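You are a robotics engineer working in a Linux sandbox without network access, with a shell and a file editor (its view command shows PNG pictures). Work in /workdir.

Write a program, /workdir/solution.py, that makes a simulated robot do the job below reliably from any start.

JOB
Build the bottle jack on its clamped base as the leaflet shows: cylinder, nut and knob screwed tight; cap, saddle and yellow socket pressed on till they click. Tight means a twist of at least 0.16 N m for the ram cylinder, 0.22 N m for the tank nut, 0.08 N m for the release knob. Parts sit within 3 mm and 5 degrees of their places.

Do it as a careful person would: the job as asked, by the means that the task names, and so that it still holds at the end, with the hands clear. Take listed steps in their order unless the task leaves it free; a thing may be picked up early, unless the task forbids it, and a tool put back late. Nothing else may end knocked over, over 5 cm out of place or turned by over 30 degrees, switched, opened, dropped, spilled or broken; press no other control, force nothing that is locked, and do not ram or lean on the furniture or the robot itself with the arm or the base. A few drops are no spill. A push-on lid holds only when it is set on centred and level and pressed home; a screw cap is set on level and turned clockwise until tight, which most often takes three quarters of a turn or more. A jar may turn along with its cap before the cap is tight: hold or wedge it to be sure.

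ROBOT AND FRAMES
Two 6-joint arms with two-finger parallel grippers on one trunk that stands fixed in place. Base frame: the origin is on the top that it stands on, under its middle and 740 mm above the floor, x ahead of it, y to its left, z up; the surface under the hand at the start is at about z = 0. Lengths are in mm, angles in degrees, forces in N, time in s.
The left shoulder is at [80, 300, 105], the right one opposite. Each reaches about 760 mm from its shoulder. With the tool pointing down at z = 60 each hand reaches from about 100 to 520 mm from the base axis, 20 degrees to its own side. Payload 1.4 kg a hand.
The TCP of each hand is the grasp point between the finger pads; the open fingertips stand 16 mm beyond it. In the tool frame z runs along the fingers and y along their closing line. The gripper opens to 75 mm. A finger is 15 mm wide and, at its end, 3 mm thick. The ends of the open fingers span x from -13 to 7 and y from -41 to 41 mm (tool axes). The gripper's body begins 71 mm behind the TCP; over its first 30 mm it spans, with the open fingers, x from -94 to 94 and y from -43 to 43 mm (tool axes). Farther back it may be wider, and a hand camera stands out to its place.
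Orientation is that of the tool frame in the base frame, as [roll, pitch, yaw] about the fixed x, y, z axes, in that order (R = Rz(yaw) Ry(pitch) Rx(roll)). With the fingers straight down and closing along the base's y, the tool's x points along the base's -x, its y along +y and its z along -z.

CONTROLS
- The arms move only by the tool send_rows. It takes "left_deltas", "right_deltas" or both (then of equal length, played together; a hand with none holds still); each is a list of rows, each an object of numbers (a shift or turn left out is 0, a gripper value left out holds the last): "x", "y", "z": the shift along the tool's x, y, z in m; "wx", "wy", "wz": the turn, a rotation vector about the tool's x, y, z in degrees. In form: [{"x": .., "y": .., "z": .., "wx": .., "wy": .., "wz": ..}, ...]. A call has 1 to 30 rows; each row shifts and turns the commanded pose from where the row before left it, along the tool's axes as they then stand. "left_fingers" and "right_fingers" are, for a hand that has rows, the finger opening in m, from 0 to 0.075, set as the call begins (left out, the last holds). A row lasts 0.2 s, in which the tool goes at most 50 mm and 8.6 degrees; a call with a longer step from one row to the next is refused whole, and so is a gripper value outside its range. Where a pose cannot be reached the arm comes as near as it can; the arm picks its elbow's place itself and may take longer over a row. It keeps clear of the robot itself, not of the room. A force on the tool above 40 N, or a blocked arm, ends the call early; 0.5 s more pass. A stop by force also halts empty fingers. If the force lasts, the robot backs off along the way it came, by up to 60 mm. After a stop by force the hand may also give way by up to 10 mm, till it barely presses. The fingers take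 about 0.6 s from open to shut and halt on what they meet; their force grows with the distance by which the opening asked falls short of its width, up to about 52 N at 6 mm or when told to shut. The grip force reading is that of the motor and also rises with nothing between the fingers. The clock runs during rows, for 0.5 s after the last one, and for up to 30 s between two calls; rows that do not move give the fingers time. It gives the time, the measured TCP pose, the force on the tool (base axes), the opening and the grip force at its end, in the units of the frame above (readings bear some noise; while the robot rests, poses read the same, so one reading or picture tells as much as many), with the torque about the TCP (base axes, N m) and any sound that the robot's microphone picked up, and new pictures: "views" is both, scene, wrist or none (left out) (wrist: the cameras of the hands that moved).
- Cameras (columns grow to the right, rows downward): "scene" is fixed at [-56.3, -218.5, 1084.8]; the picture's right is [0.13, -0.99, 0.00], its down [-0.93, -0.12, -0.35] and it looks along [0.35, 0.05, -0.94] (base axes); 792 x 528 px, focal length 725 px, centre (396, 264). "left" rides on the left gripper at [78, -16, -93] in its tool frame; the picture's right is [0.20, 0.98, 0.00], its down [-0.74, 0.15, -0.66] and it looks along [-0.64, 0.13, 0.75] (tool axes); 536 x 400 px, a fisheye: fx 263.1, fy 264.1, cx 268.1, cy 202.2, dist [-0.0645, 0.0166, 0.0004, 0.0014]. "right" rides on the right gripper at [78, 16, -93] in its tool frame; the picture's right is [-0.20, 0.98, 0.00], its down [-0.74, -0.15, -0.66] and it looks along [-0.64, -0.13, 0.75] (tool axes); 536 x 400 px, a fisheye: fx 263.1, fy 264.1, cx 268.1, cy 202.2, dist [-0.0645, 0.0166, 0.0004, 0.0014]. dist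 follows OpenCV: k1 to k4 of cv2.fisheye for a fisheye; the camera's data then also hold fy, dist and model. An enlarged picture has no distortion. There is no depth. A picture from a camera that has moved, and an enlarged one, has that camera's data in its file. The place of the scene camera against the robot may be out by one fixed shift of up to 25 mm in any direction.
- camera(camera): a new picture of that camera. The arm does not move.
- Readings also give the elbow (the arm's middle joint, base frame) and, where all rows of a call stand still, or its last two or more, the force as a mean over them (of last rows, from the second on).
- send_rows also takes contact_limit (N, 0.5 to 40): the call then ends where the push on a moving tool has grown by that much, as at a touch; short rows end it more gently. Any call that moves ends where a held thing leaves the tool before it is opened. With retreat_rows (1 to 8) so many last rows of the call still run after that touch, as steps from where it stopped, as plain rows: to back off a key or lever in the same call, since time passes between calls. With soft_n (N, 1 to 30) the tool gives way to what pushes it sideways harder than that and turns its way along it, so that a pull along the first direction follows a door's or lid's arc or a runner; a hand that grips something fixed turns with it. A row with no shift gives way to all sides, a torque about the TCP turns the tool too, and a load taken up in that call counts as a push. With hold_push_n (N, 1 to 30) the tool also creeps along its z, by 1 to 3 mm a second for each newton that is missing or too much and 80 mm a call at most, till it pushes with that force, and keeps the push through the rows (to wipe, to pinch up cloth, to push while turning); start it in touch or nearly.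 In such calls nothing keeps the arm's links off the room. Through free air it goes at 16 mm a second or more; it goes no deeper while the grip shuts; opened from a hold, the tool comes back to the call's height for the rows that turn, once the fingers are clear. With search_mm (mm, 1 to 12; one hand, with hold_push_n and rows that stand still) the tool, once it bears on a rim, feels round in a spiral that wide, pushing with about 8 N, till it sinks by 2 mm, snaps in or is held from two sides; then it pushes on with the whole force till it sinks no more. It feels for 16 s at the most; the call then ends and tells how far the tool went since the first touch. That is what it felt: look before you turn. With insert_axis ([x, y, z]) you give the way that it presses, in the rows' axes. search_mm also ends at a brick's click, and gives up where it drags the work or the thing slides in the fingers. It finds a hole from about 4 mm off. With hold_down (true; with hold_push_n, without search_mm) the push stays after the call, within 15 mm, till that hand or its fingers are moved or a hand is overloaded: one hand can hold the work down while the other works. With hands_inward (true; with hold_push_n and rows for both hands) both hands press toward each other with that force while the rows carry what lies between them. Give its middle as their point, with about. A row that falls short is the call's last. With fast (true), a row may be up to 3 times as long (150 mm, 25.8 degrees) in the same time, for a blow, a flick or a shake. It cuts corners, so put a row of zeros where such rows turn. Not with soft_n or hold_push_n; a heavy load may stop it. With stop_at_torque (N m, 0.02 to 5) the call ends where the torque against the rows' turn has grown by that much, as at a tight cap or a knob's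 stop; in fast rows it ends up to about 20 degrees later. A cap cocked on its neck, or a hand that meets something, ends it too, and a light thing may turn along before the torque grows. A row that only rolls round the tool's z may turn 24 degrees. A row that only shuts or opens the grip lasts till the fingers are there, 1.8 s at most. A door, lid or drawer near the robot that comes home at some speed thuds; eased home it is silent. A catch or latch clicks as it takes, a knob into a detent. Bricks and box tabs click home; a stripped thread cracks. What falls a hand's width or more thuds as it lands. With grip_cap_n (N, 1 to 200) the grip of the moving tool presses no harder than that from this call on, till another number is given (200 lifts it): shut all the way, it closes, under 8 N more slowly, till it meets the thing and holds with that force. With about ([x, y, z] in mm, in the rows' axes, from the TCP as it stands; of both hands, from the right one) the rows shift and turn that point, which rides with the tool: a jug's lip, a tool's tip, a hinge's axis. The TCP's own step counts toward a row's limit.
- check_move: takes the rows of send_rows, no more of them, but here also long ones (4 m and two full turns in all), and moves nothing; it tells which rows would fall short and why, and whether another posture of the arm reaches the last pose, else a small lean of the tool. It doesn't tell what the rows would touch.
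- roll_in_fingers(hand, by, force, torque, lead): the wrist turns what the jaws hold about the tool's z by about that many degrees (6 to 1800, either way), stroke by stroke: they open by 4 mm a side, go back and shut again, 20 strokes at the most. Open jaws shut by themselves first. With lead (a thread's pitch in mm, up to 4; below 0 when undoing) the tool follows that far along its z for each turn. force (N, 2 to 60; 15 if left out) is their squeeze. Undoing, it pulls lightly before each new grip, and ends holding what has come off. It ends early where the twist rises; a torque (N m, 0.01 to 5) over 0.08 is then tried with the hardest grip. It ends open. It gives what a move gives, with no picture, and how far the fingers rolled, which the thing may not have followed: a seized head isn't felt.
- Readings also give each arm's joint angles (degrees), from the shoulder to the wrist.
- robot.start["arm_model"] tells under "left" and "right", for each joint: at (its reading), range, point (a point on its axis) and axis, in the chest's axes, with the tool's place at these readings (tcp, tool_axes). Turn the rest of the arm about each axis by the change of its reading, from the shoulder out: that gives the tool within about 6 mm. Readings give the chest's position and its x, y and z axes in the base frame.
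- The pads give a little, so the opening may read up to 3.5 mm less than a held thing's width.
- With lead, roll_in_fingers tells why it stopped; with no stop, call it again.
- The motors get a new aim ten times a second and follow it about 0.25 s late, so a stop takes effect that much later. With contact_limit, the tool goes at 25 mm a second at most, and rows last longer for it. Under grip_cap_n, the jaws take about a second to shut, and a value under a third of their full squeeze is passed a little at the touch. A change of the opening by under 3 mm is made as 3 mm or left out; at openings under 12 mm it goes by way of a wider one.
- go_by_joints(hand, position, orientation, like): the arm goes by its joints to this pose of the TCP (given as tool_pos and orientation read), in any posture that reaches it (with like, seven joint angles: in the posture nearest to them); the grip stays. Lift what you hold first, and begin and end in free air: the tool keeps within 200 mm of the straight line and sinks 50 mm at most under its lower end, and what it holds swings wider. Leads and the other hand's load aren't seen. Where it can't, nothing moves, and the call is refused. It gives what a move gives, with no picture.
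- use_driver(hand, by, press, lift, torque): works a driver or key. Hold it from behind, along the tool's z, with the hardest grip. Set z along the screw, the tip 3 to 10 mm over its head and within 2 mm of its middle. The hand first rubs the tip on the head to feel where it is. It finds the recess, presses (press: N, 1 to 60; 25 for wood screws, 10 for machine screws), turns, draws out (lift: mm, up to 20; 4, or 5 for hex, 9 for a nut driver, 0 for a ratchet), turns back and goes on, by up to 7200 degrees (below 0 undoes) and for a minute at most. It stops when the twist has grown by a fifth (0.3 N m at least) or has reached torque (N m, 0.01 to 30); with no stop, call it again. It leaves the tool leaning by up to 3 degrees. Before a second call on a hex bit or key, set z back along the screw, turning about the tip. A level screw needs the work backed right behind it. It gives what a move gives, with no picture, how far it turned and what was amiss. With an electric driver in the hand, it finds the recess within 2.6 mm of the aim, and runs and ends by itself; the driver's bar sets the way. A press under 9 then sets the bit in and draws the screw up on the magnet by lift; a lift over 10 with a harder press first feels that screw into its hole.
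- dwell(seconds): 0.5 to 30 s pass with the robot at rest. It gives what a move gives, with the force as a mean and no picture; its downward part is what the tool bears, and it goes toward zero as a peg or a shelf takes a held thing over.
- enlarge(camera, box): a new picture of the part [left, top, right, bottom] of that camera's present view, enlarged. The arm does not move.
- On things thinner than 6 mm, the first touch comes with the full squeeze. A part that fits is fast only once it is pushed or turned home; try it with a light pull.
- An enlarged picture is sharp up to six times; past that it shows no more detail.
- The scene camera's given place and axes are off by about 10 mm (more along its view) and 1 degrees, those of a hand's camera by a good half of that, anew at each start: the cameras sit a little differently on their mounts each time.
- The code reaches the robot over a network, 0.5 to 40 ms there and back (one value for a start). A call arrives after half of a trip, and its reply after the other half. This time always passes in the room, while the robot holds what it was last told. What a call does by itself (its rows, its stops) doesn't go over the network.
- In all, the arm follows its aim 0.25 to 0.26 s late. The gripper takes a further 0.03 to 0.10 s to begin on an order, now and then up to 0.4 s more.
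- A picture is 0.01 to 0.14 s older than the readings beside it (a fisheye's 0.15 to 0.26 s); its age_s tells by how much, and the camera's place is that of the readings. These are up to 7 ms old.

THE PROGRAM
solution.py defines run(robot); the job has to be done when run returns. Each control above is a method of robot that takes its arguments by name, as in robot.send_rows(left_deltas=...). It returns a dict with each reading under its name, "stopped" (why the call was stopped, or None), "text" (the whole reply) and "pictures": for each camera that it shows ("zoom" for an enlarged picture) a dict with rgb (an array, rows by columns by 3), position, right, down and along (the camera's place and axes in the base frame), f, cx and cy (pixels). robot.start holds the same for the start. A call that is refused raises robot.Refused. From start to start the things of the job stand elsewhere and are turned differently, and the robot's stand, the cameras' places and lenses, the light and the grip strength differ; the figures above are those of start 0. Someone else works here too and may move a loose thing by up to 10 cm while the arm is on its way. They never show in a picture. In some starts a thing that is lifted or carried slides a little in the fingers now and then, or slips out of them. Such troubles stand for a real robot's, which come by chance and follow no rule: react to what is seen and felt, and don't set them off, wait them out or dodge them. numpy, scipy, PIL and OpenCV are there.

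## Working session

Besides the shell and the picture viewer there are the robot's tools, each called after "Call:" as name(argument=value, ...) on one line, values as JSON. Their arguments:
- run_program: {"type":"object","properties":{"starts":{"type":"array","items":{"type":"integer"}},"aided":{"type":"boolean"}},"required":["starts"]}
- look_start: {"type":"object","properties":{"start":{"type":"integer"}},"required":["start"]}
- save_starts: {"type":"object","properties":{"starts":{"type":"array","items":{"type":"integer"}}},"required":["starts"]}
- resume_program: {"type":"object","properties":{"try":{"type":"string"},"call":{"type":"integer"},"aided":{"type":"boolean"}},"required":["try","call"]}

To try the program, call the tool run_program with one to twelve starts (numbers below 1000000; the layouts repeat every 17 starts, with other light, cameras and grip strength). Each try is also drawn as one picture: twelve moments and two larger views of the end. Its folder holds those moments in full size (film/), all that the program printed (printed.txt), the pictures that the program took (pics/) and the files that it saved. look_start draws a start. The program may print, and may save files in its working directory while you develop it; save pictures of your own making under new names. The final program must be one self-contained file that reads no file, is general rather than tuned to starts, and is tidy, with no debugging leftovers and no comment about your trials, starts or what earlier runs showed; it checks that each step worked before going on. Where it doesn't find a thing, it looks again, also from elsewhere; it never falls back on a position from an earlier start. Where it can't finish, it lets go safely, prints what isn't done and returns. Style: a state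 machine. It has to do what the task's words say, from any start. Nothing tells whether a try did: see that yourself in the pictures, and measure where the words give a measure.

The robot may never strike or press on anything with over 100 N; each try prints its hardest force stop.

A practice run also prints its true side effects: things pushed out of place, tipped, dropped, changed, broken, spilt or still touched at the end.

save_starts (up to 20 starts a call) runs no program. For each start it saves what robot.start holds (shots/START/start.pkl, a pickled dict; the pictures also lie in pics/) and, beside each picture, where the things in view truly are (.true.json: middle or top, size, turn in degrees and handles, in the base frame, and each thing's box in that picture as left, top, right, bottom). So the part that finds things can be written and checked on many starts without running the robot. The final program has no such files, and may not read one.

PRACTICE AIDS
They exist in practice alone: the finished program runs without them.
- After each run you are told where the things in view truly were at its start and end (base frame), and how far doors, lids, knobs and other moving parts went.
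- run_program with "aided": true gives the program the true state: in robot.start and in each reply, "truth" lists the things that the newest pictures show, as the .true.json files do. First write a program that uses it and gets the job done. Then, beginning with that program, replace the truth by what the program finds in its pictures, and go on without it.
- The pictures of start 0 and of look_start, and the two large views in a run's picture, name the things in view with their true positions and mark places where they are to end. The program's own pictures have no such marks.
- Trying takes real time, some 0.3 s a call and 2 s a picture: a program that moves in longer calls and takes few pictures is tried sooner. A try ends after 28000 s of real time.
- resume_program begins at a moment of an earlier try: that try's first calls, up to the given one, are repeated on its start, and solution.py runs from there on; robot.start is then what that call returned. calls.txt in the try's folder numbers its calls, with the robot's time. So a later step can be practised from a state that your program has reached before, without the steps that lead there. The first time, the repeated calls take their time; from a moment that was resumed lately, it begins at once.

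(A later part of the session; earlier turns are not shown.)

```bash
cd /workdir; sed -n 1530,1990p solution.py | cut -c1-200 | head -c 29900
```

```text
        return "scene"

    def eye(self, camera):
        return self.rig.camera(self.stance(camera))[:3, 3]

    def fit(self, picture, name, T, cov):
        """An unrefined fit of a thing that should be at T."""
        eye = self.rig.camera(picture.stance)
        guess, doubt = self.rig.expect_thing(picture.stance, T)
        return self.fit_in_view(picture, name, guess, 2 * doubt + both(eye).T @ cov @ both(eye))

    def fit_in_view(self, picture, name, guess, cov):
        return Fit(picture, SHAPES[name], guess, cov, self.cover(picture, [name]),
                   COLOURS[name], self.cover(picture, [name] + unlike(name)))

    def place(self, fit):
        """A fitted pose in the base frame."""
        return self.rig.camera(fit.picture.stance) @ fit.T

    def sight(self, camera, name, T, cov):
        """A thing's pose as one camera sees it, given where it should be; None if it is not there."""
        shape = SHAPES[name]
        spare = 3 + 2.5 * np.sqrt(cov.diagonal()[:3])
        picture = self.shoot(camera, apply(T, shape.corners) + unit((shape.corners - shape.middle) @ T[:3, :3].T) * spare)
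        fit = self.fit(picture, name, T, cov)
        turns = (0, -12, 12, -24, 24) if name == "nut" and cov[5, 5] > 100 else (0,)
        fit.search([fit.guess @ spin(turn) for turn in turns], 2 + len(turns))
        return self.place(fit) if fit.good() else None

    def sight_held(self, arm, slide):
        """Measure how a hand holds its part, which may have slid between the pads by about so many mm, and pivoted.

        Gives a score and the grip; where the fit is poor, 0 and the grip on record.
        """
        shape, mount, pivot = SHAPES[arm.held], self.rig.mount(arm.hand), min(slide, 8)
        corners = apply(arm.tool() @ arm.grip, shape.corners + unit(shape.corners - shape.middle) * (2 + 1.5 * pivot))
        picture = self.shoot(arm.hand, np.vstack([corners, corners - 2 * slide * EZ]))
        lever = both(mount).T @ twist_columns(np.eye(3), 4 * EZ, arm.grip[:3, 3])
        creep, down = 0.1 + min(slide, 5) * (0.1 if shape.glossy else 0.5), np.r_[arm.tool()[2, :3] * (-1, 0, -1), 0, 0, 0]
        cov = lever @ (spreads(creep, 0.4, creep, 0.5, pivot, 0.5) + slide ** 2 * np.outer(down, down)) @ lever.T
        variants = [inv(mount) @ pose(4 * EZ + drop * down[:3], rot(EY * a)) @ pose(-4 * EZ) @ arm.grip
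                    for drop in np.arange(0, 3 * slide, 5)
                    for a in sorted(range(-3 * int(pivot / 1.2), 3 * int(pivot / 1.2) + 1, 3), key=abs)]
        if arm.held == "ram":
            variants, cov = pinned_by_ring(picture, variants[0], cov) or (variants, cov)
        fit = self.fit_in_view(picture, arm.held, variants[0], cov).search(variants, 3 + len(variants) // 15)
        return (fit.score, mount @ fit.T) if fit.good() else (0.0, arm.grip)

    # -- calibration ---------------------------------------------------------

    def sight_fingers(self, arm, least):
        """Measure where the hand's camera sits against its fingers; False if the fit scores under `least`."""
        opening = arm.value("gripper_width")
        picture = self.shoot(arm.hand, apply(arm.tool(), [(0, side * (opening / 2 + 22), z)
                                                           for side in (1, -1) for z in (28, -25)]))
        guess, cov = self.rig.prior(self.rig.expect_fingers, picture.stance)
        nearer = unit(guess[:3, 3]) * min(4.0, 0.6 * math.sqrt(cov[2, 2]))
        fit = max((Fit(picture, hand_shape(opening), guess, cov).search([shifted(guess, nearer * k)], 8) for k in range(-5, 6)),
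                  key=Fit.merit)
        if fit.score > least:
            self.rig.learn(self.rig.expect_fingers, picture.stance, fit)
        return fit.score > least

    def sight_jack(self, camera):
        """Measure a camera's pose against the jack's base, and learn from it."""
        picture = self.shoot(camera, apply(self.rig.jack(), JACK_FRAME))
        guess, cov = self.rig.prior(self.rig.expect_jack, picture.stance)
        cov = cov + spreads(1, 1, 1, 0.2, 0.2, 0.2)
        sight = unit(guess[:3, 3])
        depth, roll = math.sqrt(sight @ cov[:3, :3] @ sight), math.sqrt(sight @ cov[3:, 3:] @ sight)
        variants = [twisted(guess, np.r_[sight * a, sight * b]) for a in ((0, -12, 12) if depth > 6 else (0,))
                    for b in ((0, -3.5, 3.5, -7, 7) if roll > 2 else (0,))]
        fit = Fit(picture, SHAPES["jack"], guess, cov, self.cover(picture, ["jack"])).search(variants)
        good = fit.score > 0.5 and fit.share > 0.25
        self.scene_share += good * fit.share * (camera == "scene")
        return self.learn_from(fit) if good else None

    def learn_from(self, fit):
        """Add a fit of the jack to the calibration; what is known of the things moves along with the jack."""
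        before = self.rig.jack()
        self.rig.learn(self.rig.expect_jack, fit.picture.stance, fit)
        self.things = {name: self.rig.jack() @ inv(before) @ T for name, T in dict(self.things, jack=before).items()}
        return self.place(fit)

    def calibrate(self, arm):
        """Look at the fingers, then at the jack from the postures that tell most about the arm's errors."""
        def news(T):
            _, J, scatter = self.rig.expect_jack(Stance(arm.hand, arm.joints(T)))
            return np.linalg.slogdet(J @ self.rig.cov @ J.T + 3 * scatter)[1] - np.linalg.slogdet(scatter)[1]

        openings, sightings = [25, 75], 0
        for k in range(12):
            poses = self.viewpoints(arm, apply(self.rig.jack(), (36, 0, 20)), (280, 350, 430, 520), (15, 32, 48, 60))
            poses = sorted(self.chance.permutation(poses)[:12], key=news, reverse=True)
            if not self.go_to_first(arm, poses):
                continue
            if openings and arm.jaws(openings[0]) and self.sight_fingers(arm, 0.76 - 0.02 * k):
                openings.pop(0)
            sightings += self.sight_jack(arm.hand) is not None
            if self.scene_share < 0.8:
                self.sight_jack("scene")
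            if sightings >= 5 and not openings:
                break
        return sightings >= 2 and len(openings) < 2


# ---------------------------------------------------------------------------
# Finding things: by colour and silhouette first, then by their edges
# ---------------------------------------------------------------------------

def in_reach(points):
    points = np.atleast_2d(points)
    return (cdist(points[:, :2], [foot[:2] for foot in ARM_FOOT.values()]).min(1) < 760) & (points[:, 0] > -120)


def around(middle, radius):
    return middle + radius * unit(list(itertools.product((-1, 0, 1), repeat=3)))


def on_level(eye, toward, height):
    """Where the sight line from an eye toward a point comes down to a height."""
    return eye + (toward - eye) * (height - eye[2]) / min(toward[2] - eye[2], -1e-6)


def levelled(name, T, eye):
    """The nearest pose, along the sight line, in which a thing can rest on the table or on its holder."""
    ways = [laid(name, tilt, 0) for tilt in (0, *TILTS.get(name, ()))] + ([pose(HOLDERS[name][1])] if name in HOLDERS else [])
    U = min(ways, key=lambda U: angle_between(T[2, :3], U[2, :3]) + abs(T[2, 3] - U[2, 3]) / 100)
    return pose(on_level(eye, T[:3, 3], U[2, 3]), swing(T[:3, :3] @ U[2, :3], EZ) @ T[:3, :3])


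def is_level(name, T):
    off = twist_between(T, levelled(name, T, T[:3, 3] + FAR * EZ))
    return abs(off[2]) < 4 and norm(off[3:]) < 3


def differ(name, A, B):
    """Whether two poses of a thing can be told apart."""
    middle = SHAPES[name].middle
    turn = norm(twist_between(A, B)[3:]) if name == "socket" else angle_between(A[:3, 2], B[:3, 2])
    return norm(apply(A, middle) - apply(B, middle)) > 5 or 15 < turn < (165 if name in EITHER_WAY else 360)


def bore_shown(name, fit):
    """How clearly the fit of a cup-shaped part shows the bore in its foot, or none in its top."""
    if name not in BLIND_BORES:
        return 0.0
    picture, (radius, _, height), bore = fit.picture, fit.shape.high, BLIND_BORES[name]
    facing = unit(inv(fit.T)[:3, 3] - fit.shape.middle)[2]
    spokes = np.array([spin(angle)[:3, 0] for angle in range(0, 360, 8)])
    reach, rims = math.ceil((radius - bore) / 8 * fit.extent / fit.shape.radius), []
    for r in (bore, (bore + radius) / 2):
        X = apply(fit.T, r * spokes + height * (facing > 0) * EZ)
        normals = picture.edge_normals(X, np.cross(EZ, spokes) @ fit.T[:3, :3].T)
        rims.append(picture.edge_profiles(picture.project(X), normals, reach)[0].max(1).mean())
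    return (0.2 - rims[0] + rims[1]) * np.sign(facing) * ramp(abs(facing), 0.2, 0.55) * ramp(fit.score, 0.35, 0.55)


TABLE_GRID = np.array([(x, y, 10.0) for x in range(-100, 830, 40) for y in range(-1040, 1041, 40)])
TABLE_GRID = TABLE_GRID[in_reach(TABLE_GRID)]
JACK_FITTINGS = Shape(*jack_fittings())


class Finder:
    def __init__(self, cell):
        self.cell = cell
        self.empty_holders = collections.Counter()
        self.hints, self.last_seen, self.refuted, self.vacated = {}, {}, [], []

    def is_refuted(self, name, T):
        """Whether a closer look has already shown that a thing is not at this place."""
        return any(other == name and norm(apply(T, SHAPES[name].middle) - middle) < 20 for other, middle in self.refuted)

    def uncovered(self, picture, ignore=()):
        """The pixels that show neither the robot nor a known thing; the jack's fittings are never ignored."""
        uv = np.stack(np.meshgrid(*[np.arange(2, n, 4) for n in picture.size]), -1)
        X, view = FAR * picture.ray(uv).reshape(-1, 3), inv(self.cell.rig.jack()) @ self.cell.rig.camera(picture.stance)
        covered = self.cell.cover(picture, ignore)(X)
        if "jack" in ignore:
            covered |= JACK_FITTINGS.hides(apply(view, X), view[:3, 3], 1)
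        return cv2.resize(cv2.dilate(covered.reshape(uv.shape[:2]).astype(np.uint8), np.ones((3, 3))), tuple(picture.size)) == 0

    def seeds(self, picture, name, free):
        """The middles of patches on the table that have a thing's colour and about its size."""
        shape, eye = SHAPES[name], self.cell.rig.camera(picture.stance)
        mask, middles = (picture.colours[COLOURS[name]] > 0.5) & free, []
        for u, v, w, h, area in cv2.connectedComponentsWithStats(mask.astype(np.uint8))[2][1:]:
            if area < 16 or picture.colours["green"][max(v - 4, 0):v + h + 4, max(u - 4, 0):u + w + 4].mean() < 0.1:
                continue
            middle = on_level(eye[:3, 3], apply(eye, picture.ray((u + w / 2, v + h / 2))), shape.middle[2])
            extent = picture.f * shape.radius / max(apply(inv(eye), middle)[2], 30)
            if in_reach(middle)[0] and 0.4 < math.hypot(w, h) / extent < 5 and area > 0.07 * extent ** 2:
                middles.append(middle)
        return middles[:12]

    def perches(self, picture, name):
        """The middles of such patches where their sight lines come down on other things; the fullest first."""
        cell, shape, found = self.cell, SHAPES[name], []
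        eye, half = cell.rig.camera(picture.stance), max((shape.high - shape.low).min() / 2, 6)
        mask = (picture.colours[COLOURS[name]] > 0.5) & self.uncovered(picture, {name, *unlike(name)} - {"robot"})
        for u, v, w, h, area in cv2.connectedComponentsWithStats(mask.astype(np.uint8))[2][1:]:
            if area < 40:
                continue
            toward = apply(eye, picture.ray((u + w / 2, v + h / 2)))
            line = np.linspace(*(on_level(eye[:3, 3], toward, height) for height in (min(eye[2, 3], 200), half)), 90)
            middle = line[np.r_[self.gaps(name, line[:-1], cell.things) < half, True].argmax()]
            extent = picture.f * shape.radius / max(apply(inv(eye), middle)[2], 30)
            touching = self.gaps(name, middle[None], cell.things)[0] < shape.radius
            if touching and 0.7 < math.hypot(w, h) / extent < 3.2 and area > 0.12 * extent ** 2:
                found.append((area / extent ** 2, middle))
        return [middle for _, middle in sorted(found, key=lambda f: -f[0])]

    def gaps(self, name, points, others):
        """How far these points of a part lie from the nearest of some other things."""
        return np.min([SHAPES[other].distance(apply(inv(self.cell.things[other]), points), 80)
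                       for other in others if other != name], 0)

    def silhouettes(self, picture, name, middle, doubt):
        """The poses of a thing near a point, each with how well its silhouette fits; the best first."""
        cell, shape = self.cell, SHAPES[name]
        eye = cell.rig.camera(picture.stance)
        poses = [shifted(T, on_level(eye[:3, 3], middle, apply(T, shape.middle)[2]) * (1, 1, 0)) for T in rest_poses(name)]
        fit = cell.fit(picture, name, poses[0], resting(doubt, 0.2))
        return [(score, levelled(name, eye @ T, eye[:3, 3])) for score, T in fit.colour_starts([inv(eye) @ T for T in poses])]

    def examine(self, camera, name, middle, doubt):
        """An enlarged picture, and fits of the ways in which a thing may rest near a point; the best first."""
        cell, shape, fits = self.cell, SHAPES[name], []
        picture = cell.shoot(camera, around(middle, 1.1 * shape.radius + 2 * doubt))
        starts, tried, eye = self.silhouettes(picture, name, middle, doubt), [], cell.rig.camera(picture.stance)
        starts = [T for score, T in starts if score > max(starts[0][0] - 0.2, 0.25)]
        if starts[4:]:
            by_edges = cell.fit(picture, name, starts[0], resting(2, 0.2)).edge_starts([inv(eye) @ T for T in starts], 2)
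            starts[1:1] = [eye @ T for _, T in by_edges]
        for T in starts:
            if len(tried) < 5 and all(norm(twist_between(T, U)[3:]) > 20 for U in tried):
                tried.append(T)
                fits.append(cell.fit(picture, name, T, resting(2 + shape.radius / 15, 8)).search(count=1))
        if fits and name == "rack":
            fits.append(cell.fit(picture, name, cell.place(max(fits, key=Fit.merit)) @ spin(180), resting(2, 2)).refine())
        fits.sort(key=lambda fit: -fit.merit() - 0.06 * (cell.place(fit)[2, 2] > 0.9))
        return picture, fits

    @staticmethod
    def convincing(name, fit):
        needed = {"jack": 1.0, "ram": 0.95, "plunger": 0.95, "cylinder": 1.0}.get(name, 1.15)
        sharp = fit.good() if name in (*PARTS, "jack") else fit.score > 0.54
        return sharp and fit.share > (0.8 if name in PARTS else 0.5) and fit.score + fit.fill > needed

    def scan(self, picture, names):
        """Put on record those of these things that a picture shows."""
        cell, free = self.cell, self.uncovered(picture)
        for name in names:
            if name == "leaflet":
                self.find_leaflet(picture, free)
            elif not self.find_on_holder(picture, name) and (name not in HOLDERS or self.empty_holders[name] > 1):
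                self.find_on_table(picture, name, free)
            if name in cell.things:
                free = self.uncovered(picture)

    def find_leaflet(self, picture, free):
        """Try the leaflet's rim at every place between jack and wall; no table may show within it."""
        cell, shape, jack, options = self.cell, SHAPES["leaflet"], self.cell.rig.jack(), []
        view, rim = inv(cell.rig.camera(picture.stance)) @ jack, shape.rows[::7]
        places = np.array([(x, y, 0) for x in range(-520, 521, 8) for y in range(140, 340, 8)])
        shrink = int(np.clip(6 * picture.f / norm(apply(view, (0, 240, 130))), 2, 8))
        maps, table = picture.direction_maps(shrink), picture.colours["green"] * free
        for turn in range(-15, 16, 3):
            X, inner = (apply(view, apply(spin(turn), points) + places[:, None])
                        for points in (rim[:, :3], 0.9 * rim[:, :3] + 0.1 * rim[:, :3].mean(0)))
            seen = picture.contains(picture.project(X), 9)
            uv, within = (np.clip(picture.project(Y), 0, picture.size - 10).astype(int) for Y in (X, inner))
            seen &= free[uv[..., 1], uv[..., 0]]
            support = maps[picture.map_cells(uv, picture.edge_normals(X, rim[:, 3:6] @ (view @ spin(turn))[:3, :3].T), shrink)]
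            scores = (seen * (support - 0.04 - 0.5 * table[within[..., 1], within[..., 0]])).mean(1)
            options.append((scores.max(), jack @ pose(places[scores.argmax()]) @ spin(turn)))
        fits = [cell.fit(picture, "leaflet", T, resting(8, 2)).refine((8, 6, 4, 2.5, 1.5, 1))
                for _, T in sorted(options, key=lambda option: -option[0])[:4]]
        best = max(fits, key=lambda fit: fit.score * fit.share)
        if best.score > 0.6 and best.share > (0.18 if best.score > 0.85 else 0.5):
            T = cell.place(best)
            cell.things["leaflet"] = pose(on_level(cell.eye(picture.camera), T[:3, 3], 0)) @ spin(heading(T[:3, 0]))

    def find_on_holder(self, picture, name):
        """Look for a part on its holder; the rack looks much the same from either end, so both are tried."""
        cell, (holder, place) = self.cell, HOLDERS.get(name, (None, None))
        if holder not in cell.things:
            return False
        for turn in (0, 180) if name == "plunger" else (0,):
            T = cell.things[holder] @ spin(turn) @ pose(place)
            fit = cell.fit(picture, name, T, resting(3))
            fit.samples(fit.guess)
            if fit.share < 0.5 or self.is_refuted(name, T):
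                continue
            seen = cell.sight(picture.camera, name, T, resting(3))
            if seen is not None:
                cell.things[holder] = cell.things[holder] @ spin(turn)
                cell.things[name] = pose(on_level(cell.eye(picture.camera), seen[:3, 3], T[2, 3]), T[:3, :3])
                return True
            self.empty_holders[name] += turn == 0
        return False

    def find_on_table(self, picture, name, free):
        cell, shape = self.cell, SHAPES[name]
        options = [self.silhouettes(picture, name, seed, shape.radius / 3)[0] for seed in self.seeds(picture, name, free)]
        options = [(score, T) for score, T in options if not self.is_refuted(name, T)]
        least = 0.4 if COLOURS[name] == "steel" else 0.5
        for score, T in sorted(options, key=lambda option: -option[0])[:2]:
            if score < least:
                break
            _, fits = self.examine(picture.camera, name, apply(T, shape.middle), 2 + shape.radius / 10)
            if not fits or not in_reach(cell.place(fits[0])[:3, 3])[0]:
                continue
            T, worth = levelled(name, cell.place(fits[0]), cell.eye(picture.camera)), fits[0].score + fits[0].fill
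            if not self.convincing(name, fits[0]):
                if worth > self.hints.get(name, [0.78])[0] and name in PARTS:
                    self.hints[name] = worth, T
            else:
                cell.things[name] = T
                if name == "jack":
                    cell.rig.x[:3] = cell.rig.mean[:3] = T[0, 3], T[1, 3], heading(T[:3, 0])
                    cell.learn_from(fits[0])
                return True
        return False

    def find_perched(self, picture, name):
        """Take a close look wherever a lost part may lie on or against another thing."""
        for middle in self.perches(picture, name)[:2]:
            if name not in self.cell.things and not self.is_refuted(name, pose(middle - SHAPES[name].middle)):
                self.cell.things[name] = pose(middle - SHAPES[name].middle)
                self.locate(name, 0.65)

    def sought(self):
        """What to look for; nothing else can be placed before the jack."""
        return self.cell.missing() if "jack" in self.cell.things else ["jack"]

    def search(self, centre, span, looks):
        """Look around a point, with the scene camera and then from place to place, till what is sought is found."""
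        cell, eyes, self.hints = self.cell, [], {}
        wanted = 1 / (1 + (np.linalg.norm(TABLE_GRID - centre, axis=1) / span) ** 4)
        for k in range(looks):
            for shape, T, _ in cell.obstacles().values():
                if shape in (SHAPES["leaflet"], WALL):
                    wanted *= ~shape.hides(apply(inv(T), TABLE_GRID), apply(inv(T), 100 * EZ), 25)
            target = TABLE_GRID[((cdist(TABLE_GRID, TABLE_GRID) < 170) @ wanted * np.sqrt(wanted)).argmax()]
            if k == 0:
                picture = cell.shoot("scene", around(centre, 1.8 * span) * (1, 1, 0.25))
            else:
                camera = cell.look_at(target, (380, 470, 560), (12, 30, 45), shun=eyes[-3:])
                picture = cell.shoot(camera, None if camera in HANDS else around(target, 220))
                eyes.append(cell.eye(camera))
            self.recheck(picture)
            names = self.sought()
            self.empty_holders.update(names * (k > 3))
            self.scan(picture, names)
            X = apply(inv(cell.rig.camera(picture.stance)), TABLE_GRID)
            seen = picture.contains(picture.project(X), 25) & ~cell.cover(picture)(X)
            wanted *= 1 - 0.9 * seen * ramp(picture.f / np.maximum(X[:, 2], 1), 0.3, 0.6)
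            wanted *= 1 - 0.5 * (k > 0) * (np.linalg.norm(TABLE_GRID - target, axis=1) < 170)
            for glimpse in self.seeds(picture, "jack", True) if "jack" not in cell.things else ():
                wanted += 3 * (np.linalg.norm(TABLE_GRID - glimpse, axis=1) < 100) * (k == 0 or norm(glimpse - target) > 130)
            for name in [name for name in self.hints if name not in cell.things and k > 1]:
                cell.things[name] = self.hints.pop(name)[1]
                self.locate(name)
            for name in [name for name in names if name in PARTS and name in self.last_seen and k > 0]:
                self.find_perched(picture, name)
            if all(name in cell.things for name in names):
                return True
        return False

    def strike(self, name):
        """Take a thing off the record, so that it is sought anew."""
        if name in self.cell.things:
            self.last_seen[name] = self.cell.things.pop(name)

    def recheck(self, picture):
        """Strike the loose things that a picture shows to be gone, unless they have turned up at that place again before."""
        cell = self.cell
        for name in [name for name in cell.things if name not in ("jack", "leaflet", *HOLDERS, *cell.built)]:
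            T = cell.things[name]
            if any(other == name and norm(T[:3, 3] - place) < 15 for other, place in self.vacated):
                continue
            fit = cell.fit(picture, name, T, resting(5))
            fit.samples(fit.guess)
            if fit.share > 0.9 and fit.extent > 6 and fit.in_sight() > 0.9 and fit.colour_starts([fit.guess])[0][0] < 0.2:
                self.vacated.append((name, T[:3, 3]))
                for gone in [name] + [part for part in HOLDERS if HOLDERS[part][0] == name and part not in cell.built]:
                    self.strike(gone)

    def judge(self, name, T, pictures):
        """How well a pose explains several pictures, and that pose refined on them."""
        cell, merits = self.cell, []
        level = is_level(name, T)
        for k, picture in enumerate(pictures * (1 if level else 2)):
            turn = 12 if k < len(pictures) else 3
            fit = cell.fit(picture, name, T, resting(2.5, 5) if level else spreads(2, 2, 2, turn, turn, turn)).search(count=1)
            merits.append(fit.merit() + 0.3 * bore_shown(name, fit) if fit.share > 0.15 else 0.5)
            if fit.good() or not level:
                T = levelled(name, cell.place(fit), cell.rig.camera(picture.stance)[:3, 3]) if level else cell.place(fit)
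        handicap = 0.0 if level and T[2, 2] > 0.99 else 0.05 if level else 0.1
        in_holder = handicap == 0 and T[2, 3] > 3
        points = apply(T, SHAPES[name].rows[:, :3])
        sunken = ramp(min(points[:, 2].min(), 1.5 * self.gaps(name, points, ["jack"]).min()), -4, -12)
        return np.mean(merits[-len(pictures):]) - handicap + 0.1 * in_holder - 0.3 * sunken, T

    def leaning_poses(self, name, pictures, middles):
        """Poses of any tilt that fit a thing's silhouettes, at the point where its sight lines meet."""
        cell, shape = self.cell, SHAPES[name]
        eyes = [cell.rig.camera(picture.stance) for picture in pictures]
        across = [np.eye(3) - np.outer(*[unit(middle - eye[:3, 3])] * 2) * 0.999 for eye, middle in zip(eyes, middles)]
        middle = np.linalg.solve(sum(across), sum(A @ m for A, m in zip(across, middles)))
        turns = [rot(EZ * turn) @ rot(EY * tilt) @ rot(EZ * roll) for tilt in range(0, 91 if name in EITHER_WAY else 181, 18)
                 for turn in np.linspace(0, 360, 1 + int(19 * math.sin(math.radians(tilt))), endpoint=False)
                 for roll in {"socket": range(0, 360, 30), "nut": (0, 20, 40)}.get(name, (0,))]
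        poses = [pose(middle - R @ shape.heart, R) for R in turns]
        scores = np.zeros(len(poses))
        for picture, eye in zip(pictures, eyes):
            fit = cell.fit(picture, name, poses[0], resting(1))
            scores += [sum(score for score, _ in fit.colour_starts([U]) + 2 * fit.edge_starts([U], 1)) for U in inv(eye) @ poses]
        return [poses[k] for k in np.argsort(-scores)[:10]]

    def locate(self, name, least=0.55):
        """Settle a thing's pose on close views from different sides; False if it is not there."""
        cell, shape = self.cell, SHAPES[name]
        ranked, pictures, middles, eyes = [(0, cell.things[name])], [], [], []
        for k in range(4):
            middle = apply(ranked[0][1], shape.middle)
            camera = cell.look_at(middle, np.array([170, 230, 300, 400]) + shape.radius, (32, 45, 57), name, eyes)
            if camera == "scene" and any(picture.camera == camera for picture in pictures):
                break
            picture, fits = self.examine(camera, name, middle, 13)
            by_edges = cell.fit(picture, name, ranked[0][1], resting(10))
            if name in HOLDERS and by_edges.search().score > 0.6:
                fits.append(by_edges)
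            pictures.append(picture)
            eyes.append(cell.eye(camera))
            spots = [apply(cell.place(fit), shape.heart) for fit in fits[:1]]
            if not any(fit.good() for fit in fits):
                spots = self.perches(picture, name) + spots
            middles.append(spots[0] if spots else middle)
            poses = [T for _, T in ranked[:5]] + [cell.place(fit) for fit in fits]
            ranked = sorted((self.judge(name, T, pictures) for T in poses), key=lambda r: -r[0])
            if k > 0 and spots and ranked[0][0] < (0.75 if name in HOLDERS else 1.0):
                ranked += [self.judge(name, T, pictures) for T in self.leaning_poses(name, pictures[-2:], middles[-2:])]
                ranked.sort(key=lambda r: -r[0])
            ranked = [r for i, r in enumerate(ranked) if all(differ(name, r[1], T) for _, T in ranked[:i])]
            lead = ranked[0][0] - (ranked[1][0] if ranked[1:] else 0)
            if k > 0 and (ranked[0][0] < 0.35 or ranked[0][0] > 0.6 and lead > 0.045):
                break
        self.strike(name)
        if ranked[0][0] > least:
            cell.things[name] = ranked[0][1]
        else:
            self.refuted.append((name, apply(self.last_seen[name], shape.middle)))
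            self.empty_holders[name] += 2
        return name in cell.things


# ---------------------------------------------------------------------------
# The parts, in the leaflet's order, and how to get each to its seat
# ---------------------------------------------------------------------------
```

```bash
cd /workdir; sed -n 1990,2295p solution.py | cut -c1-200 | head -c 29900
```

```text
# ---------------------------------------------------------------------------

@dataclasses.dataclass(frozen=True)
class Part:
    seat: tuple          # its foot in the jack's frame, when home
    width: float         # across the grip
    band: tuple          # the heights between which it can be gripped
    heights: tuple       # where to grip it
    squeeze: float       # N
    mass: float          # kg
    clear: float         # it is free of the jack this far over the seat,
    fine: float          # the close fit begins here,
    stop: float = 0.0    # and here it meets its thread or its catch
    onto: str = "jack"   # the thing that centres it
    over: str = ""       # the loose part that it covers
    clicks: bool = False
    pitch: float = 0.0
    torque: float = 0.0  # N m that count as tight
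    lean: float = 20.0   # the favoured lean of the tool
    yaws: int = 24       # like grips around its axis


PARTS = {
    "knob": Part((50, -40, 22), 23.7, (22.5, 32), (27,), 35, 0.04, 12, 12, 7.5, pitch=1.25, torque=0.08, lean=10),
    "cap": Part((50, 34, 24), 18, (1, 13.4), (8, 10.5), 35, 0.01, 8, 8, 1.5, clicks=True, lean=10),
    "seal": Part((0, 0, 18), 58, (0, 3.4), (1.8,), 14, 0.01, 9, 9, lean=0),
    "cylinder": Part((0, 0, 18), 32, (10, 101), (70, 85), 55, 0.25, 9, 8.6, 4.5, pitch=1.5, torque=0.16),
    "ram": Part((0, 0, 18), 24, (2, 132.5), (125, 75), 50, 0.42, 112, 112, onto="cylinder", lean=30),
    "tank": Part((0, 0, 22), 56, (5, 99), (65, 80), 35, 0.25, 139, 4.6, over="seal", lean=30),
    "nut": Part((0, 0, 122), 44, (10.5, 22.5), (17.5, 19), 45, 0.15, 39, 20.5, 4.5, "ram", "tank", pitch=1.5, torque=0.22, yaws=6),
    "saddle": Part((0, 0, 152), 30, (0.5, 15), (8,), 50, 0.07, 8, 8, 1.5, "ram", clicks=True),
    "plunger": Part((92, -2, 24), 12, (39, 58), (50,), 35, 0.05, 36, 36),
    "socket": Part((92, 5.5, 74), 19, (22.3, 22.3), (22.3,), 50, 0.05, 10, 10, 6.5, over="plunger", clicks=True, lean=10, yaws=1),
}
FINGERS_DOWN = np.diag([-1.0, 1.0, -1.0])
HOVER = 14.0
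IMPOSSIBLE = -1000.0
GripLine = collections.namedtuple("GripLine", "frame width contact leans handicap")
Grasps = collections.namedtuple("Grasps", "poses worth widths ways")


def jaw_opening(name, width, gap=5.0):
    return min(75.0, width + 2 * gap + 6 * (name == "nut"))


def grip_lines(name, makeshift):
    """The sides from which a part can be gripped; the origin of each frame is the point to grip."""
    part, shape, leans = PARTS[name], SHAPES[name], range(-170, 186, 5 if makeshift else 10)
    if name == "socket":
        tube, mouth = np.linspace((0, -31, 22.3), (0, 31, 22.3), 80), np.linspace((-9, 0, 22.3), (9, 0, 22.3), 80)
        return ([GripLine(pose((0, y, 22.3)) @ spin(yaw), part.width, tube, leans, 0) for y in (2, 10) for yaw in (90, -90)]
                + [GripLine(spin(yaw) @ pose((-4, 0, 22.3)), 64, mouth, leans, 1) for yaw in (0, 180)])
    lines = [GripLine(pose(height * EZ), part.width, np.outer(np.linspace(*part.band, 80), EZ), leans, 0) for height in part.heights]
    if makeshift and name == "nut":
        lines.append(GripLine(pose(5 * EZ) @ spin(30), 56, np.linspace(0.3 * EZ, 9.6 * EZ, 80), leans, 2))
    if makeshift and name in ("cap", "saddle", "plunger"):
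        face = shape.middle + np.linspace(-EX, EX, 80) * (shape.high[0] - 1.5)
        lines += [GripLine(pose(shape.middle, rot(EY * 90)) @ spin(yaw), shape.high[2], face, (0,), 1) for yaw in (90, -90)]
    return lines


def pad_overlap(G, contact):
    """The length over which the pads bear on a line of contact, with the tool at G in the part's frame."""
    x, _, z = apply(inv(G), contact).T
    return norm(contact[-1] - contact[0]) * np.mean((z < 16) & (z > -14) & (x < 6) & (x > 0.886 * z - 20))


@functools.lru_cache(maxsize=None)
def grasps(name, makeshift):
    """Tool poses in the part's frame, the worth and width of each, and its three ways out (shifts in the tool's axes).

    The makeshift set is finer and has grips with the very fingertips, for parts that lie awkwardly.
    """
    part, shape, found = PARTS[name], SHAPES[name], []
    depths = (9.5, 13.5) if name == "seal" else (0,) if name in ("cylinder", "tank") else (0, 4, 8, 10.5)
    if makeshift:
        depths = {"seal": (9.5, 13.5, 14.4), "cylinder": (0, 6), "tank": (0, 6), "plunger": (4, 10.5, 12, 13.4)}.get(name, (2, 7, 10.5, 12.5))
    for frame, width, contact, leans, handicap in grip_lines(name, makeshift):
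        length = norm(contact[-1] - contact[0])
        hand, shut = hand_spheres(width + 6), np.vstack([hand_spheres(0), hand_spheres(width / 2)])
        for lean, depth in itertools.product(leans, depths):
            G = frame @ pose(R=rot(EY * -lean) @ FINGERS_DOWN) @ pose(-depth * EZ)
            pad = pad_overlap(G, contact)
            if (shape.distance(apply(G, hand[:, :3]), 45) - hand[:, 3] < 2 + 2 * (hand[:, 2] < -60)).any():
                continue
            ways = []
            for way in WAYS_OUT:
                reaches = np.arange(10, 125, 5)
                gaps = (shape.distance(apply(G, shut[:, :3] + reaches[:, None, None] * way), 55) - shut[:, 3]).min(1)
                hits = (shape.distance(apply(G, hand[:, :3] + reaches[:, None, None] * way), 45) - hand[:, 3]).min() < 0
                ways.append(way * reaches[np.argmax(gaps > 12)] if gaps.max() > 12 and not hits else np.full(3, np.nan))
            worth = 3 * min(pad / min(length, 18), 1) - 3 - abs(lean - part.lean) / 40 - depth / 30 - 2 * (depth > 12 and name == "seal")
            found.append((G, worth - handicap, width, ways))
    return Grasps(*(np.array(column) for column in zip(*found)))


def raised(T, height):
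    T = np.array(T)
    T[..., 2, 3] += height
    return T


def backed_off(T, way):
    T = np.array(T)
    T[..., :3, 3] += (T[..., :3, :3] @ way[..., None])[..., 0]
    return T


class Site:
    """A pose of a part, and how well each grasp of each hand can take or leave it there."""

    def __init__(self, cell, name, grips, T, lift, seat=False, taken=False):
        self.cell, self.name, self.grips, self.T, self.lift, self.seat, self.taken = cell, name, grips, T, lift, seat, taken
        self.rest = self       # where the part is once it has been let go here
        self.screwing = seat and PARTS[name].pitch > 0
        yaws = 24 if self.screwing else PARTS[name].yaws
        self.turns = np.array([spin(360 * k / yaws) for k in range(yaws)])
        G, _, widths, ways = grips
        self.tools = tools = T @ self.turns @ G[:, None]
        hand = hand_spheres(widths.min())
        low = (tools[..., 2, :] @ np.c_[hand[:, :3], np.ones(len(hand))].T - hand[:, 3]).min(2)
        steep = (tools[..., 2, 2] < (-0.68 if seat and PARTS[name].clicks else -0.15)) & (low > -2 * (name == "seal"))
        self.merit, self.checked = np.full((2, *tools.shape[:2], 3), IMPOSSIBLE), False
        for merit, arm in zip(self.merit, cell.arms.values()):
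            g, k = np.nonzero(steep)
            reach = arm.margin(tools[g, k]) > 2
            g, k = g[reach], k[reach]
            margin = np.min([arm.margin(raised(tools[g, k], height)) for height in (0, lift)], 0)
            overhang = np.linalg.norm(tools[g, k, :2, 3] - apply(T, SHAPES[name].middle)[:2], axis=1)
            strain = np.abs(arm.joints(tools[g, k])[:, 4:]) @ (1 / 150, 1 / 300) + np.maximum(overhang * PARTS[name].mass - 5, 0)
            strain += seat * 9 * np.maximum(tools[g, k, 2, 2] + 0.7, 0)
            for tried in cell.tried:
                strain += (np.abs(tools[g, k] - tried)[:, :3] < (0.3, 0.3, 0.3, 30)).all((1, 2))
            for w in range(3):
                least = np.minimum(margin, arm.margin(backed_off(tools[g, k], ways[g, w])) + 1)
                merit[g, k, w] = np.where(least > 2, np.minimum(least - 8, 0) / 5 - strain - 0.4 * w, IMPOSSIBLE)
        self.sum_up()

    def room(self, arm, tools, pending):
        """The clearance of the pending grasps, with the jaws open and shut; a little of it is left within the robot's berth."""
        gaps, widths = np.full(pending.shape, -1.0), self.grips.widths
        for width in set(widths):
            these, shut = pending & (widths == width)[:, None], hand_spheres(width)
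            if these.any():
                spheres = np.vstack([hand_spheres(jaw_opening(self.name, width, 4)), shut[shut[:, 2] > -5]])
                to_robot, *to_things = arm.gaps(tools[these], spheres, [self.name], parked=True)
                gaps[these] = np.min([np.maximum(to_robot, (to_robot + arm.berth + 5) / 20), *to_things], 0)
        return gaps

    def check_room(self):
        """Take into account what stands around."""
        lowest = 2 + 6 * self.seat if self.name == "seal" else -3 * (self.seat and PARTS[self.name].clicks)
        for merit, arm in zip(self.merit, self.cell.arms.values()):
            room = self.room(arm, raised(self.tools, lowest), merit.max(2) > IMPOSSIBLE)
            room = np.minimum(room, self.room(arm, raised(self.tools, self.lift), room > 0))
            pending = room > 0
            for w in range(3):
                gaps = np.where(pending & (merit[..., w] > IMPOSSIBLE), room, -1)
                for share in (0.45, 1):
                    tools = backed_off(self.tools, share * self.grips.ways[:, None, w])
                    gaps = np.minimum(gaps, self.room(arm, tools, gaps > 0))
                merit[..., w] = np.where(gaps > 0, merit[..., w] - 6 / (np.abs(gaps) + 1.5), IMPOSSIBLE)
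                pending &= gaps < np.minimum(room, 6)
        self.checked = True
        self.sum_up()

    def sum_up(self):
        self.total = self.merit.max(3)
        if self.screwing:
            free = np.cumprod([np.roll(self.total > -4, k, axis=2) for k in range(1, 9)], 0)
            self.sweep = 15 * free.sum(0)
            self.total = np.where(self.sweep >= 60, self.total + (self.sweep - 120) / 40, IMPOSSIBLE)
            if self.taken:
                self.total[..., np.arange(24) % (24 // PARTS[self.name].yaws) > 0] = IMPOSSIBLE
        self.worth = self.total.max(2)

    def rule_out(self, hold):
        alike = (np.abs(self.tools - hold.tool())[..., :3, :] < (0.01, 0.01, 0.01, 2)).all((2, 3))
        self.merit[HANDS.index(hold.arm.hand), alike] = IMPOSSIBLE
        self.sum_up()

    def hold(self, hand, g):
        """The best way for a hand to use a grasp here."""
        G, _, widths, ways = self.grips
        k = self.total[hand, g].argmax()
        return Hold(self.cell.arms[HANDS[hand]], self.T, self.turns[k] @ G[g], widths[g],
                    ways[g, self.merit[hand, g, k].argmax()], self.lift, self.sweep[hand, g, k] if self.screwing else 0)


@dataclasses.dataclass
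class Hold:
    arm: Arm
    part: np.ndarray    # the part's pose
    grasp: np.ndarray   # the tool in the part's frame
    width: float
    way: np.ndarray     # the way out of it
    lift: float
    sweep: float        # degrees that the tool can turn clockwise from here

    def tool(self):
        return self.part @ self.grasp

    def opening(self, name):
        """How wide to open the jaws on the way in: amply, unless something stands close by."""
        way = np.array([backed_off(self.tool(), self.way * share) for share in (0, 0.2, 0.45, 1)])
        return max((jaw_opening(name, self.width, gap) for gap in (4, 6, 8)), key=lambda opening: opening / 8 + min(
            self.arm.gaps(way, hand_spheres(opening), [name])[1:].min(), 3))


def best_chain(sites):
    """The best chain of legs from the first site to the last, each leg a pair of holds; and its worth."""
    grasp_worth = sites[0].grips.worth
    while True:
        taking = np.array([site.rest.worth + grasp_worth for site in sites]).reshape(len(sites), -1)
        leaving = np.array([site.worth - (site.rest is not site) for site in sites]).reshape(len(sites), -1)
        legs = np.array([(leaving + row).max(1) for row in taking]) - 3
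        chains, totals = [[0, k] for k in range(len(sites))], legs[0]
        for _ in range(2):
            longer = totals[:, None] + legs
            chains = [chains[via] + [k] if longer[via, k] > totals[k] else chains[k]
                      for k, via in enumerate(longer.argmax(0))]
            totals = np.maximum(totals, longer.max(0))
        if totals[-1] < IMPOSSIBLE / 2:
            return [], IMPOSSIBLE
        pairs = list(zip(chains[-1], chains[-1][1:]))
        stops = [site for a, b in pairs for site in (sites[a].rest, sites[b])]
        unchecked = [site for site in stops if not site.checked]
        if unchecked:
            unchecked[0].check_room()
            continue
        choices = [divmod(int((taking[a] + leaving[b]).argmax()), len(grasp_worth)) for a, b in pairs]
        holds = [(sites[a].rest.hold(*choice), sites[b].hold(*choice)) for (a, b), choice in zip(pairs, choices)]
        for site, hold in zip(stops, itertools.chain(*holds)):
            if not hold.arm.is_allowed(hold.tool(), hold.opening(site.name)):
                site.rule_out(hold)
                break
        else:
            return holds, totals[-1] + 3


def free_spots(cell, name, count):
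    """Points on the table, among the things but well clear of them, at which a part can be put down."""
    feet = np.array(list(ARM_FOOT.values()))
    planes = ConvexHull(np.vstack([feet] + [T[:3, 3] for T in cell.things.values()])[:, :2]).equations
    spots = TABLE_GRID[(TABLE_GRID[:, :2] @ planes[:, :2].T + planes[:, 2]).max(1) < 0]
    gaps = np.min([sphere_gaps(spots, 50, TRUNK)]
                  + [shape.distance(apply(inv(T), spots), 200) for other, (shape, T, _) in cell.obstacles().items()
                     if other != name], 0)
    hands = (np.abs(cdist(spots, feet) - 365) < 155).sum(1)
    merit = np.minimum(gaps - SHAPES[name].radius - 55, 0) / 10 + (0, 4, 4.4) @ np.eye(3)[:, hands] + cell.chance.random(len(spots))
    return spots[np.argsort(-merit)[:count]] * (1, 1, 0)


def steady_tilts(name):
    return [tilt for tilt in (0, *TILTS.get(name, ())) if tilt < 180 and (name, tilt) != ("knob", 0)]


def spare_sites(cell, name, makeshift):
    """Sites on the table at which a part can be put down and taken anew."""
    ways = [(tilt, tilt) for tilt in steady_tilts(name)[:None if makeshift else 1]] + [*SETTLES.get(name, {}).items()] * makeshift
    for k, spot in enumerate(free_spots(cell, name, 15)):
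        tilts, turn = ways[k % len(ways)], cell.chance.uniform(0, 360)
        site, *rest = (Site(cell, name, grasps(name, makeshift), shifted(laid(name, tilt, turn), spot), 15)
                       for tilt in dict.fromkeys(tilts))
        site.rest = rest[0] if rest else site
        yield site


def plan_legs(cell, name, makeshift):
    """The legs that bring a part to its seat, by way of the table if no one grip serves at both ends; and their worth."""
    part, T, grips = PARTS[name], cell.things[name], grasps(name, makeshift)
    seat = Site(cell, name, grips, cell.rig.jack() @ pose(part.seat), part.clear + HOVER, seat=True)
    off = (inv(seat.T) @ T)[:3, 3]
    lift = 28 if name in ("ram", "plunger") else 15
    if norm(off[:2]) < 5 and off[2] < part.clear:
        lift = seat.lift - off[2]
        if part.pitch and off[2] < part.stop + 1:
            return best_chain([Site(cell, name, grips, T, 0, seat=True, taken=True)] * 2)
    flip = pose(2 * SHAPES[name].middle, rot(EY * 180))
    sources = [Site(cell, name, grips, U, lift) for U in [T] + [T @ flip] * (name in EITHER_WAY and tilt_of(T) > 45)]
    spares = []
    while True:
        legs, worth = max((best_chain([source, *spares, seat]) for source in sources), key=lambda plan: plan[1])
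        stuck = all(source.worth.max() == IMPOSSIBLE for source in sources)
        if stuck or len(spares) >= 45 + 45 * makeshift or worth > -7 - len(spares) / 3:
            return legs, worth
        spares += spare_sites(cell, name, makeshift)


def plan_aside(cell, arm):
    """A hold in which the part that a hand has can be put on the table, whatever its grip."""
    name, grasp = arm.held, inv(arm.grip)
    level = 90 - heading(grasp[:3, 1])
    rolls = (0,) if name == "socket" else (level, level + 180)
    places = np.array([shifted(laid(name, tilt, turn), spot) @ spin(roll) for spot in free_spots(cell, name, 12)
                       for tilt in (*steady_tilts(name), *SETTLES.get(name, ())) for turn in range(0, 360, 30) for roll in rolls])
    margins = np.minimum(arm.margin(places @ grasp), arm.margin(raised(places @ grasp, 20)))
    places, margins = places[margins > 2], margins[margins > 2]
    if not len(places):
        raise Setback(f"there is no place for the {name}")
    gaps = arm.clearance(places @ grasp, hand_spheres(jaw_opening(name, arm.width)))
    best = (np.minimum(gaps, 0) + np.minimum(gaps, 10) / 10 + np.minimum(margins, 10) / 10 + 2 * places[:, 2, 2]).argmax()
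    return Hold(arm, raised(places[best], max(-gaps[best], 0)), grasp, arm.width, np.zeros(3), 20, 0)


# ---------------------------------------------------------------------------
```

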